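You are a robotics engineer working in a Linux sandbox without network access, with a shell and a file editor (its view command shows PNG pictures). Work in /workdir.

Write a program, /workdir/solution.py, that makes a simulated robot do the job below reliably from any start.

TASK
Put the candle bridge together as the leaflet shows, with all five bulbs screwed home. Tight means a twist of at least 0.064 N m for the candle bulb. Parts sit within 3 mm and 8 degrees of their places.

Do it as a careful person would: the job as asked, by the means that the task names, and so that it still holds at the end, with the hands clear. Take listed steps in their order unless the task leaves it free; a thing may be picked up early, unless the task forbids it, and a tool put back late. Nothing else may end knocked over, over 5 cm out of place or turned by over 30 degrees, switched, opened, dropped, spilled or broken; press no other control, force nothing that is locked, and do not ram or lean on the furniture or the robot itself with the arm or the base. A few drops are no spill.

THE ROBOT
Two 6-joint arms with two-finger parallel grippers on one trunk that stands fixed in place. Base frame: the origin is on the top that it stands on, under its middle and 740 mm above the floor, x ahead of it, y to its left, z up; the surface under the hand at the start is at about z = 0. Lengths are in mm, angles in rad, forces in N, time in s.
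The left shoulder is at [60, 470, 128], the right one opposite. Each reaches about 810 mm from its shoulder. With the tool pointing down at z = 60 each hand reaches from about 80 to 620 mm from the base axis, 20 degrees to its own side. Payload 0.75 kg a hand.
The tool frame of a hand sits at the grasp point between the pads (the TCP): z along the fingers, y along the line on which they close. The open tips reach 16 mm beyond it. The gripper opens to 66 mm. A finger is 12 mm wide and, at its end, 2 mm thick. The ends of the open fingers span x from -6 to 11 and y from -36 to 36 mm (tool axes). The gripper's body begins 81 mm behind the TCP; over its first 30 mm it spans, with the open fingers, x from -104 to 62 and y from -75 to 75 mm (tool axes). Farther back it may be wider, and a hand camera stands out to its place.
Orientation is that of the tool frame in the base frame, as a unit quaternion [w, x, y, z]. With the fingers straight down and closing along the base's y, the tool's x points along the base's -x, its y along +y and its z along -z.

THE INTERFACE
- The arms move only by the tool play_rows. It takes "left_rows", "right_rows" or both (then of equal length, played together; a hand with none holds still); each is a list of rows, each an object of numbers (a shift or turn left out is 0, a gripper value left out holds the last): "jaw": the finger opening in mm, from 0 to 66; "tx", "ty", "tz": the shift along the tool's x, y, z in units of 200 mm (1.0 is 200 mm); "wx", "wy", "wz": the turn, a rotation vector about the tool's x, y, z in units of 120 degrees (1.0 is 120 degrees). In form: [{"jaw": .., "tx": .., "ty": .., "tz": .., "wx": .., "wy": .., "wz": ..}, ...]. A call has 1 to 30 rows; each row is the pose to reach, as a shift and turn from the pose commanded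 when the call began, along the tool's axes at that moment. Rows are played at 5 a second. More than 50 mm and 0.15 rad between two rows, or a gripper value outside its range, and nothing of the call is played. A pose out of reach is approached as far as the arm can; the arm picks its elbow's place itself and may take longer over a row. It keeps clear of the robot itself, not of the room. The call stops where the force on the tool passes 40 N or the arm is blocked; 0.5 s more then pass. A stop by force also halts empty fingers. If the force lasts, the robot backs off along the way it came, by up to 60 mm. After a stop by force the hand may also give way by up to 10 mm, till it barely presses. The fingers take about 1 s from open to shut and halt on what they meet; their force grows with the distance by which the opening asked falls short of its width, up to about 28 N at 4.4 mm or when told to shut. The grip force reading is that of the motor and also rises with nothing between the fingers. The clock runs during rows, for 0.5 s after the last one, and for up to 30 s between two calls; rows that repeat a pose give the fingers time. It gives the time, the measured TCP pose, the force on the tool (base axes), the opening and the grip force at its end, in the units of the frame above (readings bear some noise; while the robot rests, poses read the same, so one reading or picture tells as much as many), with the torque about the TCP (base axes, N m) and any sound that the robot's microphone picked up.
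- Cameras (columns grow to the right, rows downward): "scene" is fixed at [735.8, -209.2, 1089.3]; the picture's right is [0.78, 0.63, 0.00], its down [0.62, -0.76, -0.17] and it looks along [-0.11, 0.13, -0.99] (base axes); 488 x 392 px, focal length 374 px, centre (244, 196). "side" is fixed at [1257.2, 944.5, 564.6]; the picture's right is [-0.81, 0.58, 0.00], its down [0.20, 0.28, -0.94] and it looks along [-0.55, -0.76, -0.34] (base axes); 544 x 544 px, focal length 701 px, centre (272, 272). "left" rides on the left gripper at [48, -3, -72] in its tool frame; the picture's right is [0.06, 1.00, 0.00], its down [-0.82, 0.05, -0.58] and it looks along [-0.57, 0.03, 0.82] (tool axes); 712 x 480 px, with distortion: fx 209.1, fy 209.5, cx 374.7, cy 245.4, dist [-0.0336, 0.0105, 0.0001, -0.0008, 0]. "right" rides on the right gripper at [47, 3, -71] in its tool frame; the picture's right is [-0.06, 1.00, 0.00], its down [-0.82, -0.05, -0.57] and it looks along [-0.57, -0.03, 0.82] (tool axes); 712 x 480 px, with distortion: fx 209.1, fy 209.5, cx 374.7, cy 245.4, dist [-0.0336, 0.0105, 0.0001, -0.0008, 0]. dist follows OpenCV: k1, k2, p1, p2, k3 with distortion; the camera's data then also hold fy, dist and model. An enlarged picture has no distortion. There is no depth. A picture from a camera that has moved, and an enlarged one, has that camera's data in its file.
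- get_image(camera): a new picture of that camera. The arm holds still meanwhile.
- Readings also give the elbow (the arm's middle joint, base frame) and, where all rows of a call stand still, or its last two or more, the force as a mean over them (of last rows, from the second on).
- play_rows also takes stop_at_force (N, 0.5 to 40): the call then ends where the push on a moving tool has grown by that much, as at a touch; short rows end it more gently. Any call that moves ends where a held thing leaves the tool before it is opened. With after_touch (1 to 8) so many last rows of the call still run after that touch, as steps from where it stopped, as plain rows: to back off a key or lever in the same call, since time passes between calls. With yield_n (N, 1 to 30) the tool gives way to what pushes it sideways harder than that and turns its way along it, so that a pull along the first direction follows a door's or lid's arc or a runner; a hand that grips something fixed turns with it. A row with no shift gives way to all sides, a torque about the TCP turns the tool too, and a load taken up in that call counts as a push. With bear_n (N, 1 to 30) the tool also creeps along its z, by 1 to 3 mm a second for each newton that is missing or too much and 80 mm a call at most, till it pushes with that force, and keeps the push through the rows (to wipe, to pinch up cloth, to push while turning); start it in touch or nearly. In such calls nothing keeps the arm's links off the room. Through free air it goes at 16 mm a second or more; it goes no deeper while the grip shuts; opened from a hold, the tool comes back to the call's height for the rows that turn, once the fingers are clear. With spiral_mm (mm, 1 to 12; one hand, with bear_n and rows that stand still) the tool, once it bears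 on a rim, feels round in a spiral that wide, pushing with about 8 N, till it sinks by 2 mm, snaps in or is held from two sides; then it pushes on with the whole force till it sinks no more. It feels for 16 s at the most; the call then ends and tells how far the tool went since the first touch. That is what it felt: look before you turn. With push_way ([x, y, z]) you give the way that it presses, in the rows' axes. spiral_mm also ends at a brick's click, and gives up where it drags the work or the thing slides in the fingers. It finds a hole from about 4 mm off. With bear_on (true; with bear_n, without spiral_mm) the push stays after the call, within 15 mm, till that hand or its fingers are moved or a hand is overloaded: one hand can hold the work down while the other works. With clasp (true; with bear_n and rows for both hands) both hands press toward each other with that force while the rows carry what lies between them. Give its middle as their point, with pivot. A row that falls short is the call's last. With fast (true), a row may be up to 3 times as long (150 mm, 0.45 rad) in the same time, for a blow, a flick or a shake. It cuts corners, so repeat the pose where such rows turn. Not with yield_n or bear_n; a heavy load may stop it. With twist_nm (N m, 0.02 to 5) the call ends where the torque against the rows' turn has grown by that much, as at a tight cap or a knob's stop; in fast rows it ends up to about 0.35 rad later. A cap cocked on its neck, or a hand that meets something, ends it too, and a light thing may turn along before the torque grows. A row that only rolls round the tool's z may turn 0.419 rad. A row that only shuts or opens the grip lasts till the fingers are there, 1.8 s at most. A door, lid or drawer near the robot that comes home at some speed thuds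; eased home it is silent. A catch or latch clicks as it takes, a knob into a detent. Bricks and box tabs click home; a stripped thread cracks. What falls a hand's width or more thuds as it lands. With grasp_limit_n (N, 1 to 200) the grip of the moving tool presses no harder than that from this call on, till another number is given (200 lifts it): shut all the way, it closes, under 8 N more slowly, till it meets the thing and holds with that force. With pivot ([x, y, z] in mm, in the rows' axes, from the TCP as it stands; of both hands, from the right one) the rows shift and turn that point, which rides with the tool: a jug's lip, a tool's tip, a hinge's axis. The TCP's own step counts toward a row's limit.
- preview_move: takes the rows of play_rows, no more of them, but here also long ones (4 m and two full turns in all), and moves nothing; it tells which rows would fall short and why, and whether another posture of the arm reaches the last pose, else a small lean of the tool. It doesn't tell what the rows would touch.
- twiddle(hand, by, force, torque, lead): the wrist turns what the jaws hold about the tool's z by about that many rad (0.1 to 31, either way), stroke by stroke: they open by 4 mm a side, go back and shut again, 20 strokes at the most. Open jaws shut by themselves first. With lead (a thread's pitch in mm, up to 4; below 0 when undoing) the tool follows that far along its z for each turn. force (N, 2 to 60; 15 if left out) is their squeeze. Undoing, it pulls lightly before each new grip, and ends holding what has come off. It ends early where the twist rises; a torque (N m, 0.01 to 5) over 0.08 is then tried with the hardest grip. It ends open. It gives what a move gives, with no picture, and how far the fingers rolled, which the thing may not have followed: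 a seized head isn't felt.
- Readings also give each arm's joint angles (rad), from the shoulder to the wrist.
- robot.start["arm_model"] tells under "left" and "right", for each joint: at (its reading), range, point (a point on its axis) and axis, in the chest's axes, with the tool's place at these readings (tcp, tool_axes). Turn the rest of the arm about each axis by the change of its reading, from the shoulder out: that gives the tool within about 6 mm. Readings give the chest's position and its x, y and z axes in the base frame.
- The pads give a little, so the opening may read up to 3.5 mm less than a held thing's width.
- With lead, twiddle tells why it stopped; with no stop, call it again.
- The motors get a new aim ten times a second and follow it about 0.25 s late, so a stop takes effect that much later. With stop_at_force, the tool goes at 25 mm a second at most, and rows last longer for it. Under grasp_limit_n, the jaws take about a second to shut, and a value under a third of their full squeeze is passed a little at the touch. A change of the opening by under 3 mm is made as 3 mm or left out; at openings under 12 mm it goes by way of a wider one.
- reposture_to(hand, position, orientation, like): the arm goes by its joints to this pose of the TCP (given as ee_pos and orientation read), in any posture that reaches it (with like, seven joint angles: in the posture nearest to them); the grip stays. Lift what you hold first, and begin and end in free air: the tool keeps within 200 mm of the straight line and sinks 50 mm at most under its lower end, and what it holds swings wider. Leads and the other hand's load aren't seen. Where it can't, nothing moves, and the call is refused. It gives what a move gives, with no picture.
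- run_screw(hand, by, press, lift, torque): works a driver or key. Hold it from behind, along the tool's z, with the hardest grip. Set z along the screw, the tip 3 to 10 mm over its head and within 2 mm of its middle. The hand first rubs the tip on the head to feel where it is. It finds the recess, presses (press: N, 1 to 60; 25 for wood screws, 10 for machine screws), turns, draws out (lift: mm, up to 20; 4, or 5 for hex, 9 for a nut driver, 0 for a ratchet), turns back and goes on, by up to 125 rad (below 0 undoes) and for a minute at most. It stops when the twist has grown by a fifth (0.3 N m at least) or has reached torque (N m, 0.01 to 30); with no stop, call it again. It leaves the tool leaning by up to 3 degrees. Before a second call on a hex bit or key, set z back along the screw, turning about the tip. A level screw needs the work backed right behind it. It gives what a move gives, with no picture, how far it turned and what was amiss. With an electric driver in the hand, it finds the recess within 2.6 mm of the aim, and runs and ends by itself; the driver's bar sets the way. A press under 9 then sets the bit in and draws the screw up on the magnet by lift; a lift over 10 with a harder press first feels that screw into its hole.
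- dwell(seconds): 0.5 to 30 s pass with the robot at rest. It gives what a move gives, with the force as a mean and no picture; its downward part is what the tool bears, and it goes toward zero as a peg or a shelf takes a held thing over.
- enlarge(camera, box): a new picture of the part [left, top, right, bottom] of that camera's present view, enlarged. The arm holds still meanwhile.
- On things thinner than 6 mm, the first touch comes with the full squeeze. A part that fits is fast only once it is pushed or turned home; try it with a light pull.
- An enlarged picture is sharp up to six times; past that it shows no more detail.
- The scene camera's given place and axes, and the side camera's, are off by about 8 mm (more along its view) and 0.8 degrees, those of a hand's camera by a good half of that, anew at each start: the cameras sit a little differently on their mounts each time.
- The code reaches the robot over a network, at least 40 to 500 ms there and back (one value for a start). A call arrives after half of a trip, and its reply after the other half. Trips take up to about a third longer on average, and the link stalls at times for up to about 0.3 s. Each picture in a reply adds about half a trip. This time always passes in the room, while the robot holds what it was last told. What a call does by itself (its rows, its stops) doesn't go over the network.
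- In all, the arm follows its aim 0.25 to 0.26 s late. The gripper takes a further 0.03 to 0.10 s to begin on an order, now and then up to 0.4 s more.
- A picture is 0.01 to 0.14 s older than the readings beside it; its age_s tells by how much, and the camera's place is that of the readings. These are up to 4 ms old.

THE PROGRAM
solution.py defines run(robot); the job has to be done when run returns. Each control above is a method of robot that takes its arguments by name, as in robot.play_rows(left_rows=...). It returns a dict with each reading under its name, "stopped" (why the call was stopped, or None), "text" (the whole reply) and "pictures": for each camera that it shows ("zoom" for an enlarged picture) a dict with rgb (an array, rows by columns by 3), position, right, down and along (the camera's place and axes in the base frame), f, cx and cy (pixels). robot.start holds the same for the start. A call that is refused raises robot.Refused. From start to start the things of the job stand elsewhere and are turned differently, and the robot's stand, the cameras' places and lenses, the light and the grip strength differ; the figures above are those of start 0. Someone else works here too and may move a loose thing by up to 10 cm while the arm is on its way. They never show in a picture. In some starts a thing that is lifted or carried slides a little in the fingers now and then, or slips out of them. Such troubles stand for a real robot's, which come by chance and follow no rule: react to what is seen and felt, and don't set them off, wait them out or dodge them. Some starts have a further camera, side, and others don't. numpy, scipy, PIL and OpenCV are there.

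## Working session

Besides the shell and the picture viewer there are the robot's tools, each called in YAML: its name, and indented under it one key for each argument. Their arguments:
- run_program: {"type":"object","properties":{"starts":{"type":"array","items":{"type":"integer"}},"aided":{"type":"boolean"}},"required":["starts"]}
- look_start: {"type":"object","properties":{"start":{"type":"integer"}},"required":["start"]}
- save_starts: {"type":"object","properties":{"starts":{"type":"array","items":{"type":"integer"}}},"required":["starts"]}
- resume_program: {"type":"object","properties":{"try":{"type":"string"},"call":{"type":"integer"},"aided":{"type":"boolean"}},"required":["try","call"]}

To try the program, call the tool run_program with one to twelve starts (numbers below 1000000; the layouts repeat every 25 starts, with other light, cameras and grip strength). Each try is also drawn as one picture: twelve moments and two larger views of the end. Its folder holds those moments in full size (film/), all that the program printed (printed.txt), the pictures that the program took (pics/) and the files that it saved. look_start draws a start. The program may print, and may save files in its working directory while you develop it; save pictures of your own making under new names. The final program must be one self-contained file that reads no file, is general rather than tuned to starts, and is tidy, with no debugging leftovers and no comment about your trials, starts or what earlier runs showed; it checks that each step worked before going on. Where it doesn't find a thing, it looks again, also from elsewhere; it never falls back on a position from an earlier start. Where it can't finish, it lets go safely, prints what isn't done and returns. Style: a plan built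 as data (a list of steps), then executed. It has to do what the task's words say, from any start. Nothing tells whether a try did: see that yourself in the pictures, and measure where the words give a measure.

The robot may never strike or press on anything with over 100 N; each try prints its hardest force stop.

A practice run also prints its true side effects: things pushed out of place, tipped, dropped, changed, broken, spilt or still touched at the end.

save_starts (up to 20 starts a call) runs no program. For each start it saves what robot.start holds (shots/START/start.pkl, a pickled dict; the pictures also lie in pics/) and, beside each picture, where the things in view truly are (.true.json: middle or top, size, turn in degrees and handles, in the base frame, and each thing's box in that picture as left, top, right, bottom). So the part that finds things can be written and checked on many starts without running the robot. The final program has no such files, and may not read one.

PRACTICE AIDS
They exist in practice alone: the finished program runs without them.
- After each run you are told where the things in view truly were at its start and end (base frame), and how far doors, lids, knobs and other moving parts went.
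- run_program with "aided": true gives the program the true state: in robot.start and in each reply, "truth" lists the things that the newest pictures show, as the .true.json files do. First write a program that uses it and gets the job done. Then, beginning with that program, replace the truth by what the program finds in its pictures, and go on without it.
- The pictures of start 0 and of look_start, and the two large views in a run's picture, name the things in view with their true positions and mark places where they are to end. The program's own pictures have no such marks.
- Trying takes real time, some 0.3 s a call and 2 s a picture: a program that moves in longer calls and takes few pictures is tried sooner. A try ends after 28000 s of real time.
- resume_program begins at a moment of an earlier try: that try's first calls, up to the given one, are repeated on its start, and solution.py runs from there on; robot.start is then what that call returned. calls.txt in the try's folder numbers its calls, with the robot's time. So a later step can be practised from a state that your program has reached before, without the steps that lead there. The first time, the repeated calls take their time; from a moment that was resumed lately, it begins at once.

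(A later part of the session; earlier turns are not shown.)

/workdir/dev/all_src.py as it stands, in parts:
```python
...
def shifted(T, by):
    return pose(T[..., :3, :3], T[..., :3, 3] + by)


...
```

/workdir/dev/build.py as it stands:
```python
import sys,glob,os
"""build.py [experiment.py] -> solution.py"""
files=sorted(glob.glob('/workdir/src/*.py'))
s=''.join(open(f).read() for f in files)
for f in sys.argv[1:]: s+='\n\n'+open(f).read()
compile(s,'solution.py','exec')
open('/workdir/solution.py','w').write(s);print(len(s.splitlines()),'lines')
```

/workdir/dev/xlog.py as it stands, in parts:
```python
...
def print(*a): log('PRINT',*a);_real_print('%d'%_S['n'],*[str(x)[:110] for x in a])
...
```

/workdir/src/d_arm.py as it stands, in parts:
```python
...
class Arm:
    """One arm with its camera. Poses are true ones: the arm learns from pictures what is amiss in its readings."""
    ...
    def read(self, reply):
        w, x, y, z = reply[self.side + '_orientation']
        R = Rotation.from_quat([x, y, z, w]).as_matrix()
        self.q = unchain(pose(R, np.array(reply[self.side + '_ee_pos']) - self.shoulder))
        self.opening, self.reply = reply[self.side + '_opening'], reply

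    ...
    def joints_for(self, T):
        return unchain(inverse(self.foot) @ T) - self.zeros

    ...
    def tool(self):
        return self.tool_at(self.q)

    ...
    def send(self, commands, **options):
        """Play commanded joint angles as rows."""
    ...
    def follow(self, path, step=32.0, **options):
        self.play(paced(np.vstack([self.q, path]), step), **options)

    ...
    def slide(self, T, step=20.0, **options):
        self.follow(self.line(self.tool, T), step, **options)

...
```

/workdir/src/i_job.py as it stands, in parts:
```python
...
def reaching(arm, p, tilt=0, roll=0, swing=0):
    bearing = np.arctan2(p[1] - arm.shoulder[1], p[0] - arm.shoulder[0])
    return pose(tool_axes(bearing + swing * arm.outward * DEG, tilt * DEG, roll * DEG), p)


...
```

View /workdir/start0/pics/000_scene.png

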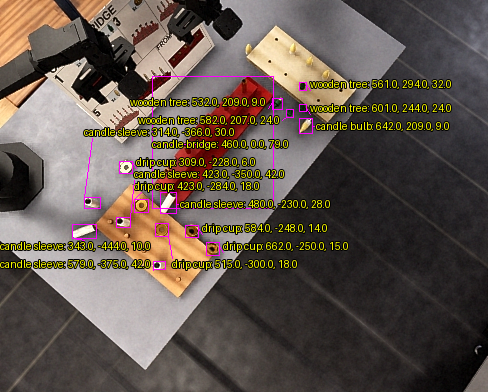

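View /workdir/start0/pics/000_side.png

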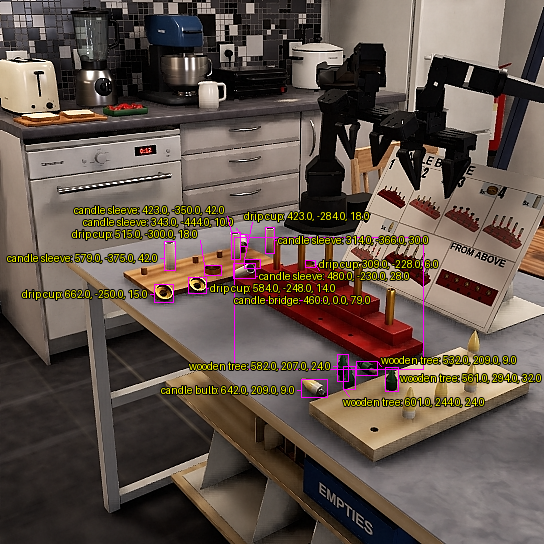

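```bash
cd /workdir; grep -v "^ *[0-9]* *[0-9]*      [a-z]" runs/018_start0/log.txt | cut -c1-170 | head -150
```

```text
  15   10 SURVEY {'bridge': ([444.0, 9.0], -0.0), 'rack': ([499.0, -326.0], 0.0), 'stand': ([515.0, 339.0], -1.7), 'leaflet': ([239.0, 37.0], -1.5), 'edge': ([714.0, 0.0]
  17   26     bridge n584 f0.77 l0.64 [17.  -9.3 -1.5] [ 2.7 -1.4 -1.9]
  19   30     bridge n630 f0.78 l0.71 [ 1.1 -0.6  1. ] [-0.2 -0.4  0.1]
  21   35     bridge n664 f0.80 l0.63 [0.9 1.5 0.1] [-0.2  0.1 -0.1]
  24   44     bridge n685 f0.79 l0.70 [0.5 0.3 0.4] [ 0.1  0.  -0.1]
  26   48     bridge n469 f0.74 l0.65 [0.7 0.4 0.5] [ 0.   0.3 -0.2]
  28   53     bridge n530 f0.77 l0.70 [ 0.1  0.4 -0.1] [-0.  0. -0.]
  30   61     bridge n686 f0.75 l0.62 [-0.6  0.3 -1.1] [-0.1 -0.   0. ]
  30   61 CAL left [ 12.6   5.9  -0.5 -40.4  -8.  -25.5   0.8   0.2  -2.3   7.8  -7.3  -1.5 -17.3  10.   -0.9  -1.3  -4.7] [ 98.8 101.4 100. ]
  33   72     bridge n547 f0.78 l0.71 [14.9 -7.4  3.1] [ 1.7 -0.6 -1.1]
  35   77     bridge n787 f0.78 l0.66 [-2.4 -1.  -0.5] [0.2 0.  0.1]
  37   81     bridge n637 f0.80 l0.67 [-0.4  0.1  0.5] [-0.1  0.   0. ]
  40   92     bridge n793 f0.79 l0.73 [ 0.5 -0.3 -0.2] [0.  0.1 0. ]
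  42   99     bridge n666 f0.76 l0.68 [-0.1  0.   0.2] [ 0.1  0.1 -0. ]
  44  107     bridge n784 f0.75 l0.70 [-0.3  0.2  0.2] [ 0.1 -0.1  0. ]
  46  113     bridge n714 f0.74 l0.67 [-0.6 -0.1 -0.5] [-0.  -0.1 -0.1]
  46  113 CAL right [  2.1   6.4   8.   -5.1  19.2 -16.    0.8   2.5   1.1   2.1  -0.5  -1.3 -10.1   7.4   0.2  -1.7  -8.1] [ 97.7 101.6 100.9]
  46  113 TAKE left tree [545.6 303.   31.6] tilt0 h20/12 jaw32 > bridge[-20  82] 5.7 cpu11
  49  125     update [('tree', [545, 303, 31], 0, 0.66), ('tree', [585, 252, 23], 0, 0.42)]
  49  125     pinpoint tree n68 f0.78 l0.65 [ 0.1 -0.1 -0.4] 0.8 [545.7 303.   31.2] tilt0
  51  127     pinpoint tree n130 f0.78 l0.71 [-0.   0.1  0. ] 0.2 [545.7 303.1  31.3] tilt0
  52  130     settle [ 0.  -0.1  0.5] calls 1
  55  133     settle [-0.8 -0.1 -0.5] calls 3
  56  135   grip 0 16.5 Tq [0.07, 0.08, 0.01] F [3.9, -1.3, 0.1]
  58  137     check_grip tree n115 f0.72 l0.54 [ 0.4  0.5 -0. ] 0.0
  59  139   grip 0 16.5 Tq [-0.01, -0.05, 0.05] F [-0.7, -0.3, -3.2]
  59  139 INSERT tree bridge[-20  82] h21/12 jaw32 q [-0.8  0.5  1.   0.   1.4  0.1]
  61  142     check_grip tree n87 f0.76 l0.52 [ 0.2 -0.2 -0.4] 0.4
  61  142     bridge n759 f0.71 l0.64 [-0.1  0.1 -0.3] [0. 0. 0.]
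  63  146     check_grip tree n87 f0.77 l0.51 [0.  0.1 0. ] 0.3
  63  146     bridge n664 f0.78 l0.67 [-0.1 -0.1  0.3] [ 0.2 -0.   0.1]
  69  153     settle [0.1 0.2 0.8] calls 6
  71  155     check_grip tree n87 f0.77 l0.57 [-0. -0. -0.] 0.1
  72  157   let go, foot off rest [ 1.2 -1.8  7.3] F [3.5, -3.5, 2.9]
  72  157   before opening Tq [0.08, 0.02, -0.03] F [3.5, -3.5, 2.9]
  73  159   grip 32 31.6 Tq [-0.01, -0.08, -0.06] F [1.8, -0.7, 0.5]
  75  161     bridge n732 f0.70 l0.56 [-0.1 -0.1 -0.8] [ 0.1 -0.1 -0. ]
  75  161     check_seats tree n74 f0.38 l0.28 [ 0.1  1.6 -2.4] 0.7
  75  161 TAKE right tree [424.3  91.1 145.4] tilt0 h20/55 jaw32 > bridge[ 31 -42] 3.0 cpu14
  79  176     update []
  79  176 PRINT a tree is not where it was
  94  185 SURVEY {'bridge': ([444.0, 9.0], -0.0), 'rack': ([499.0, -326.0], 0.0), 'stand': ([515.0, 339.0], -1.7), 'leaflet': ([239.0, 37.0], -1.5), 'edge': ([714.0, 0.0]
  94  185 TAKE right tree [382.6 136.2  25.1] tilt27 h24/65r-21 jaw25 > bridge[ 31 -42] 4.7 cpu19
  97  206     update []
  97  206 PRINT a tree is not where it was
 112  216 SURVEY {'bridge': ([444.0, 9.0], -0.0), 'rack': ([499.0, -326.0], 0.0), 'stand': ([515.0, 339.0], -1.7), 'leaflet': ([239.0, 37.0], -1.5), 'edge': ([714.0, 0.0]
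 112  216 TAKE left tree [566.6 215.5  23.6] tilt0 h20/12 jaw32 > bridge[-20  82] 5.7 cpu23
 114  232     update [('bulb', [625, 217, 9], 90, 0.76), ('tree', [585, 252, 23], 0, 0.6), ('tree', [566, 216, 23], 0, 0.56), ('tree', [515, 218, 9], 90, 0.45)]
 114  232     pinpoint tree n62 f0.81 l0.67 [ 0.7 -0.2 -0.7] 0.7 [566.7 216.1  22.9] tilt0
 116  236     pinpoint tree n142 f0.82 l0.74 [-0.  -0.1  0.1] 0.4 [566.7 216.   23. ] tilt0
 119  240     settle [-0.5 -0.4  1.7] calls 3
 120  241     settle [ 0.3 -0.4 -1. ] calls 1
 121  243   grip 0 16.7 Tq [0.06, 0.09, 0.04] F [0.7, -0.5, 2.9]
 123  245     check_grip tree n125 f0.68 l0.50 [ 0.4  0.5 -0. ] 0.4
 124  247   grip 0 16.7 Tq [0.02, -0.09, 0.07] F [0.0, -0.1, -2.4]
 124  247 INSERT tree bridge[-20  82] h16/12 jaw32 q [-0.8  0.5  1.   0.   1.4  0.1]
 126  250     check_grip tree n90 f0.76 l0.50 [ 0.2 -0.3 -0.5] 0.5
 126  250     bridge n728 f0.66 l0.44 [ 0.   0.  -0.3] [ 0. -0.  0.]
 128  254     check_grip tree n92 f0.76 l0.63 [ 0.1  0.  -0. ] 0.4
 128  254     bridge n679 f0.74 l0.32 [-0.1  0.  -0. ] [ 0.2 -0.1  0.1]
 138  266     settle [-3.6 -5.9  4.2] calls 10
 140  268     check_grip tree n88 f0.71 l0.54 [-0.1  0.1  0.2] 3.4
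 142  270     check_grip tree n87 f0.74 l0.63 [-0.3  0.2  0.4] 4.8
 142  270     bridge n596 f0.73 l0.31 [-1.   3.   0.4] [-0.1 -0.2  0.1]
 152  283     settle [ 0.8 -0.3 -2.7] calls 10
 154  285     check_grip tree n100 f0.52 l0.33 [-1.9  2.8  1.8] 22.9
 156  289     check_grip tree n112 f0.56 l0.46 [-0.9  0.7  1.4] 1.8
 156  289     bridge n435 f0.74 l0.59 [ 0.  -0.   0.1] [-0.1  0.  -0.2]
 157  291   grip 0 16.5 Tq [-0.02, -0.01, -0.04] F [6.1, -5.8, 1.1]
 157  291 INSERT tree bridge[-20  82] h13/-20 jaw32 q [-0.7  0.6  1.1 -0.3  1.4 -1.9]
 159  297     check_grip tree n111 f0.62 l0.38 [-0.1 -0.  -1.2] 2.1
 159  297     bridge n378 f0.79 l0.74 [ 0.3 -0.1 -0.8] [ 0.1 -0.1 -0.1]
 161  300     check_grip tree n104 f0.62 l0.50 [ 0.1 -0.  -0.1] 0.6
 161  300     bridge n344 f0.76 l0.65 [-0.1  0.2 -0.6] [-0.1 -0.1 -0.1]
 169  310     settle [-0.2  0.2  0.3] calls 8
 171  312     check_grip tree n84 f0.53 l0.47 [-0.1 -1.1 -0.6] 0.5
 173  314     check_grip tree n83 f0.53 l0.31 [-0.   0.1 -0.3] 1.9
 173  314     bridge n306 f0.80 l0.71 [ 0.1  0.3 -0.4] [-0.1 -0.1 -0.1]
 176  318     settle [ 0.2  0.2 -0.2] calls 3
 178  320     check_grip tree n84 f0.48 l0.30 [-0.1 -0.1  0.7] 0.5
 180  323     check_grip tree n81 f0.57 l0.46 [-0.1 -0.   0.3] 8.7
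 180  323     bridge n313 f0.77 l0.67 [ 0.3  0.3 -0.7] [-0.1 -0.1 -0.1]
 186  331     settle [-0.4 -0.1  0.3] calls 6
 188  333     check_grip tree n98 f0.73 l0.61 [0.1 0.6 1.6] 12.9
 190  335     check_grip tree n95 f0.68 l0.57 [ 0.  -0.1 -0. ] 0.3
 190  335     bridge n322 f0.75 l0.67 [ 0.4  0.4 -0.8] [-0.1  0.  -0.2]
 200  347     settle [ 0.7 -0.4  2. ] calls 10
 202  349     check_grip tree n99 f0.68 l0.55 [0.1 0.1 0.3] 0.2
 203  351   let go, foot off rest [-0.3 -0.4 -0.2] F [1.5, -0.7, 2.5]
 203  351   before opening Tq [-0.05, 0.06, -0.07] F [1.5, -0.7, 2.5]
 204  353   grip 32 31.6 Tq [-0.04, -0.07, 0.03] F [-2.1, 1.5, -0.3]
 206  355     bridge n506 f0.78 l0.68 [ 0.1  0.  -0.5] [ 0.   0.  -0.1]
 206  355     check_seats tree n83 f0.66 l0.51 [ 0.8 -0.8 -0.1] 0.4
 206  355 TAKE right tree [423.9  93.7 145.4] tilt0 h20/55 jaw32 > bridge[ 31 -42] 3.2 cpu29
 210  371     update []
 210  371 PRINT a tree is not where it was
 225  379 SURVEY {'bridge': ([444.0, 11.0], 0.1), 'rack': ([499.0, -326.0], 0.0), 'stand': ([515.0, 339.0], -1.7), 'leaflet': ([239.0, 37.0], -1.5), 'edge': ([714.0, 0.0]
 225  379 TAKE right tree [385.1 130.7  25.1] tilt13 h24/65r7 jaw25 > bridge[ 31 -42] 5.7 cpu34
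 228  401     update []
 228  401 PRINT a tree is not where it was
 243  411 SURVEY {'bridge': ([444.0, 11.0], 0.1), 'rack': ([499.0, -326.0], 0.0), 'stand': ([515.0, 339.0], -1.7), 'leaflet': ([239.0, 37.0], -1.5), 'edge': ([714.0, 0.0]
 243  411 TAKE left tree [586.1 252.4  23.6] tilt0 h20/24 jaw32 > bridge[-20  82] 6.1 cpu39
 245  428     update [('bulb', [626, 218, 9], 90, 0.59), ('tree', [584, 253, 23], 0, 0.51)]
 245  428     pinpoint tree n70 f0.78 l0.68 [ 0.6 -0.5 -0.8] 0.6 [585.6 252.5  22.8] tilt0
 247  430     pinpoint tree n151 f0.77 l0.55 [0.2 0.3 0.5] 0.0 [585.8 252.8  23.3] tilt0
 248  433     settle [ 0.8 -0.5 -1.2] calls 1
 252  437     settle [-0.   0.9 -1.6] calls 4
 253  439   grip 0 16.5 Tq [-0.06, -0.03, -0.06] F [5.3, -1.4, 0.0]
 255  441     check_grip tree n122 f0.76 l0.64 [ 2.5 -0.5  0. ] 0.7
 256  443   grip 0 16.5 Tq [-0.06, -0.07, -0.05] F [0.6, 0.3, -3.1]
 256  443 INSERT tree bridge[-20  82] h21/25 jaw32 q [-0.8  0.4  1.4  0.   1.   0.1]
 258  446     check_grip tree n88 f0.75 l0.66 [ 0.3 -0.2 -0.3] 0.3
 258  446     bridge n798 f0.74 l0.47 [ 0.4 -0.2 -0. ] [ 0.1  0.2 -0. ]
 260  450     check_grip tree n89 f0.79 l0.73 [-0.2  0.2  0.1] 0.1
 260  450     bridge n825 f0.78 l0.48 [ 0.4 -0.2 -0.2] [ 0.1  0.1 -0.1]
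 268  460     settle [-0.3  0.3  0.2] calls 8
 270  462     check_grip tree n96 f0.47 l0.34 [-1.6  1.7  3.4] 8.8
 271  464   let go, foot off rest [-1.7  2.4  4.4] F [-3.7, 4.4, 12.6]
 271  464   before opening Tq [0.15, 0.15, 0.0] F [-3.7, 4.4, 12.6]
 272  465 REPLY None ['heard: thud']
 272  465   grip 32 31.6 Tq [0.14, 0.01, -0.06] F [1.3, 0.3, 2.6]
 274  467     bridge n781 f0.76 l0.57 [ 1.2 -1.   1.2] [0.3 0.6 0.1]
 274  467     check_seats tree n94 f0.43 l0.36 [ 0.6 -0.7 -0.4] 1.5
 274  467 TAKE right tree [423.9  93.7 145.4] tilt0 h20/55 jaw32 > bridge[ 31 -42] 3.2 cpu42
 278  483     update []
 278  483 PRINT a tree is not where it was
 293  492 SURVEY {'bridge': ([444.0, 11.0], 0.1), 'rack': ([499.0, -326.0], 0.0), 'stand': ([515.0, 339.0], -1.7), 'leaflet': ([239.0, 37.0], -1.5), 'edge': ([714.0, 0.0]
 293  492 TAKE left tree [385.3 130.9  25. ] tilt13 h24/35 jaw32 > bridge[-20  82] 6.3 cpu48
 295  511     update []
 295  511 PRINT a tree is not where it was
 309  517 SURVEY {'bridge': ([444.0, 11.0], 0.1), 'rack': ([499.0, -326.0], 0.0), 'stand': ([515.0, 339.0], -1.7), 'leaflet': ([239.0, 37.0], -1.5), 'edge': ([714.0, 0.0]
 309  517 TAKE left tree [516.4 217.8   9. ] tilt90 h20/-90r4 jaw25 > bridge[-20   0] 8.2 cpu53
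 311  534     update [('tree', [516, 218, 9], 90, 0.68)]
 311  534     pinpoint tree n80 f0.86 l0.85 [-0.2  0.4 -2.3] 0.7 [516.1 218.6   6.7] tilt90
 313  536     pinpoint tree n166 f0.82 l0.77 [ 0.2 -0.1  0.9] 0.8 [516.3 218.6   7.5] tilt89
 314  538     settle [ 0.3 -0.9  0.2] calls 1
 318  543     settle [ 1.   0.3 -0.5] calls 4
 319  545   grip 0 16.5 Tq [0.03, 0.03, -0.1] F [0.9, -1.3, -0.4]
 321  547     check_grip tree n134 f0.86 l0.82 [ 1.3 -1.7  1.4] 0.7
 322  548   grip 0 16.5 Tq [0.02, -0.05, -0.01] F [-0.1, -0.1, -2.7]
 322  548 INSERT tree bridge[-20   0] h18/-91 jaw32 q [-1.   0.5  1.9  2.6  0.9  0.4]
 325  559     check_grip tree n98 f0.84 l0.80 [ 0.3 -0.1 -0.3] 0.2
 325  559     bridge n301 f0.79 l0.73 [ 0.  -0.4 -0.4] [-0.2 -0.1 -0.2]
 327  563     check_grip tree n98 f0.86 l0.82 [-0.1  0.   0.1] 0.3
 327  563     bridge n153 f0.77 l0.66 [ 0.7 -0.9 -1.4] [0.  0.2 0.1]
 333  570     settle [-0.3  0.1  0.6] calls 6
 335  572     check_grip tree n88 f0.84 l0.72 [ 0.1 -0.1 -0. ] 0.1
 336  574   let go, foot off rest [ 0.1 -1.1 -1.9] F [0.8, -0.6, 2.9]
 336  574   before opening Tq [0.08, 0.11, -0.03] F [0.8, -0.6, 2.9]
 337  576   grip 32 31.6 Tq [0.09, 0.08, 0.02] F [0.6, -1.2, 2.1]
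```

```bash
cd /workdir/dev; cat > x7.py <<'E'
import pickle
np.set_printoptions(precision=2,suppress=True,linewidth=200)
def run(robot):
    a=Arm(robot,'left');L=[]
    def rec(tag): L.append((tag,a.reply['t'],a.command.copy(),a.q.copy(),a.reply['left_force'],a.reply['left_torque']))
    T=reaching(a,(480,200,230),12,0,0)
    a.follow(a.joints_for(T)[None]);rec('far')
    print(a.reply['text'])
    rng=np.random.default_rng(1)
    def wait(n=2):
        for k in range(n): a.read(robot.dwell(seconds=.5));rec('dwell')
    wait(3)
    for dz,step in ((-12,20),(-12,20),(12,20),(-12,4),(3,20),(-3,20),(-1,20),(-1,20),(1,20),(-20,20)):
        T=shifted(a.tool,(0,0,dz));a.slide(T,step,touching=True);rec('z%d'%dz);s=[a.tool[:3,3]-T[:3,3]]
        for k in range(2): wait(1);s.append(a.tool[:3,3]-T[:3,3])
        print(dz,step,*s)
    for k in range(10):
        d=rng.normal(size=3)*1.5;T=shifted(a.tool,d);a.slide(T,touching=True);rec('r');s=[a.tool[:3,3]-T[:3,3]]
        for k in range(1): wait(1);s.append(a.tool[:3,3]-T[:3,3])
        print(d,*s)
    for j in range(6):
        for sign in (1,-1):
            s=[]
            for k in range(12):
                c=a.command.copy();c[j]+=sign*.003;a.send(c[None]);rec('j%d'%j);s.append((a.q-a.command)[j]*1000)
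            print(j,sign,np.round(s,1))
    pickle.dump(L,open('L.pkl','wb'))
E
python3 build.py x7.py
```

```text
2240 lines
```

run_program:
  starts: [0]

```text
start 0: the program ran to its end; ended at 231 s after 198 calls; force stops 0; side effects: none; picture: runs/019_start0/film.png
truly, at the start (base frame, mm): candle bridge middle [460.0, 0.0, 79.0], turned 90.0 degrees; drip cup middle [662.0, -250.0, 15.0], turned 31.0 degrees; candle sleeve middle [343.0, -444.0, 10.0], turned 150.0 degrees; drip cup middle [584.0, -248.0, 14.0], turned 147.0 degrees; candle sleeve middle [579.0, -375.0, 42.0], turned 90.0 degrees; drip cup middle [515.0, -300.0, 18.0], turned 90.0 degrees; candle sleeve middle [480.0, -230.0, 28.0], turned -3.0 degrees; drip cup middle [423.0, -284.0, 18.0], turned -152.0 degrees; candle sleeve middle [423.0, -350.0, 42.0], turned 176.0 degrees; drip cup middle [309.0, -228.0, 6.0], turned -8.0 degrees; candle sleeve middle [314.0, -366.0, 30.0], turned 178.0 degrees; wooden tree middle [582.0, 207.0, 24.0], turned 65.0 degrees; wooden tree middle [561.0, 294.0, 32.0], turned 88.0 degrees; wooden tree middle [532.0, 209.0, 9.0], turned -2.0 degrees; wooden tree middle [601.0, 244.0, 24.0], turned -101.0 degrees; candle bulb middle [642.0, 209.0, 9.0], turned 1.0 degrees
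truly, at the end (base frame, mm): candle bridge middle [460.0, 0.0, 79.0], turned 90.0 degrees; drip cup middle [662.0, -250.0, 15.0], turned 31.0 degrees; candle sleeve middle [343.0, -444.0, 10.0], turned 150.0 degrees; drip cup middle [584.0, -248.0, 14.0], turned 147.0 degrees; candle sleeve middle [579.0, -375.0, 42.0], turned 90.0 degrees; drip cup middle [515.0, -300.0, 18.0], turned 90.0 degrees; candle sleeve middle [480.0, -230.0, 28.0], turned -3.0 degrees; drip cup middle [423.0, -284.0, 18.0], turned -152.0 degrees; candle sleeve middle [423.0, -350.0, 42.0], turned 176.0 degrees; drip cup middle [309.0, -228.0, 6.0], turned -8.0 degrees; candle sleeve middle [314.0, -366.0, 30.0], turned 178.0 degrees; wooden tree middle [582.0, 207.0, 24.0], turned 65.0 degrees; wooden tree middle [561.0, 294.0, 32.0], turned 88.0 degrees; wooden tree middle [532.0, 209.0, 9.0], turned -2.0 degrees; wooden tree middle [601.0, 244.0, 24.0], turned -101.0 degrees; candle bulb middle [642.0, 209.0, 9.0], turned 1.0 degrees
angles: [0.571, 0.36, 0.0, 1.089, 0.002, 1.489, 0.002]
left_elbow: [196.1, 382.9, 387.9]
right_ee_pos: [271.2, -96.1, 278.6]
right_orientation: [-0.007, -0.004, 1.0, -0.01]
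right_force: [-0.6, -1.2, 0.7]
right_torque: [-0.07, 0.04, 0.01]
right_opening: 65.9
right_gripper_force: 0.1
right_joint angles: [1.056, 0.3, 0.0, 0.998, 0.003, 1.869, 1.047]
right_elbow: [132.0, -343.9, 396.9]
left joints allow a turn about the tool's z of: [2.967, -2.967]
chest position: [-0.2, -0.0, 128.0]
chest axes: [[1.0, 0.0, 0.0], [0.0, 1.0, 0.0], [0.0, 0.0, 1.0]]
-12 20 [ 0.2 -0.5  0.2] [-0.  -0.4  0.3] [-0.1 -0.3  0.4]
-12 20 [ 0.4 -0.2  0.4] [ 0.2 -0.1  0.3] [0.1 0.  0.3]
12 20 [-0.3  0.4 -0.5] [-0.2  0.3 -0.2] [ 0.   0.2 -0. ]
-12 4 [ 0.4 -0.4  2.1] [ 0.4 -0.3  2.2] [ 0.3 -0.2  2.3]
3 20 [-0.1 -0.   0.4] [ 0.3 -0.2  0.5] [ 0.5 -0.2  0.6]
-3 20 [ 1.  -0.8  3.3] [ 1.  -0.7  3.3] [ 0.9 -0.6  3.3]
-1 20 [0.6 0.8 1. ] [0.6 0.8 1.3] [0.5 0.8 1.5]
-1 20 [0.1 0.  1.3] [0.2 0.1 1.5] [0.2 0.1 1.7]
1 20 [-0.7 -0.5  1.3] [-0.5 -0.5  1.9] [-0.4 -0.5  2.4]
-20 20 [ 1.2 -0.6  0.7] [ 1.1 -0.5  0.7] [ 1.  -0.4  0.7]
[0.52 1.23 0.5 ] [-0.92 -0.73 -1.1 ] [-0.92 -0.53 -1.1 ]
[-1.95  1.36  0.67] [ 0.65 -0.06  1.23] [0.55 0.04 1.23]
[-0.81  0.87  0.55] [ 0.11 -0.37  1.35] [-0.29 -0.37  1.55]
[0.44 0.04 0.82] [-0.94  0.46 -1.02] [-0.84  0.56 -0.62]
[-1.1  -0.24 -0.72] [0.1  0.74 1.12] [-0.3   0.54  1.12]
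[ 0.9   0.06 -0.44] [1.   0.54 0.84] [1.3  0.84 0.94]
[-1.17 -0.39  0.01] [ 1.17  0.39 -0.01] [1.07 0.39 0.19]
[-0.41  1.94  1.51] [ 0.51 -0.44 -0.41] [ 0.51 -0.14 -0.21]
[-4.07 -2.83 -0.26] [ 1.67 -0.47  0.16] [ 1.27 -0.37 -0.34]
[-0.63  0.32  0.33] [ 1.13 -1.12 -0.13] [ 1.03 -1.12 -0.03]
0 1 [ 2.5 -0.5 -0.3 -3.7 -5.2 -3.9 -3.3 -3.7 -3.7 -1.5 -2.5 -5.6]
0 -1 [-1.3  2.2  5.1  7.8  9.8  8.8  8.2 11.  10.6  5.5  8.2  6.2]
1 1 [  5.4   1.6  -1.7  -4.1  -7.8 -10.9  -6.6  -7.5  -2.7  -5.5  -7.2 -10.1]
1 -1 [-6.9 -3.2  1.1  3.4  4.9  9.8 11.4 14.3 17.1 15.2 18.  19.5]
2 1 [ 6.2  9.3 12.2 11.6  7.9  5.5  2.8 12.6 11.1  8.1  5.6  6.2]
2 -1 [10.2 12.3 14.8 17.3 19.  18.5 15.8 18.8 19.6 16.9 18.1 24.3]
3 1 [-2.7 -5.7 -4.1 -7.2 -7.2 -6.8 -7.  -2.8 -5.8 -5.9 -7.7 -5.6]
3 -1 [-2.6  1.   4.  -2.9  0.1 -0.2 -1.3  2.   1.   4.1 -0.3  2.7]
4 1 [ -3.6  -6.7 -10.8  -4.1  -6.8 -10.   -3.9  -6.8  -9.8   0.6  -4.1  -7. ]
4 -1 [-3.7  1.5 -4.8 -1.2  1.9 -3.4 -0.5 -8.  -5.  -2.  -6.7 -0.6]
5 1 [-2.5 -0.4 -3.3  0.7 -2.2 -0.3 -3.3 -2.5 -5.7 -3.6 -6.2 -6.2]
5 -1 [-1.1  2.   5.1  6.4  9.4 12.4  9.   8.1 11.1  7.8  6.2  9.1]
```

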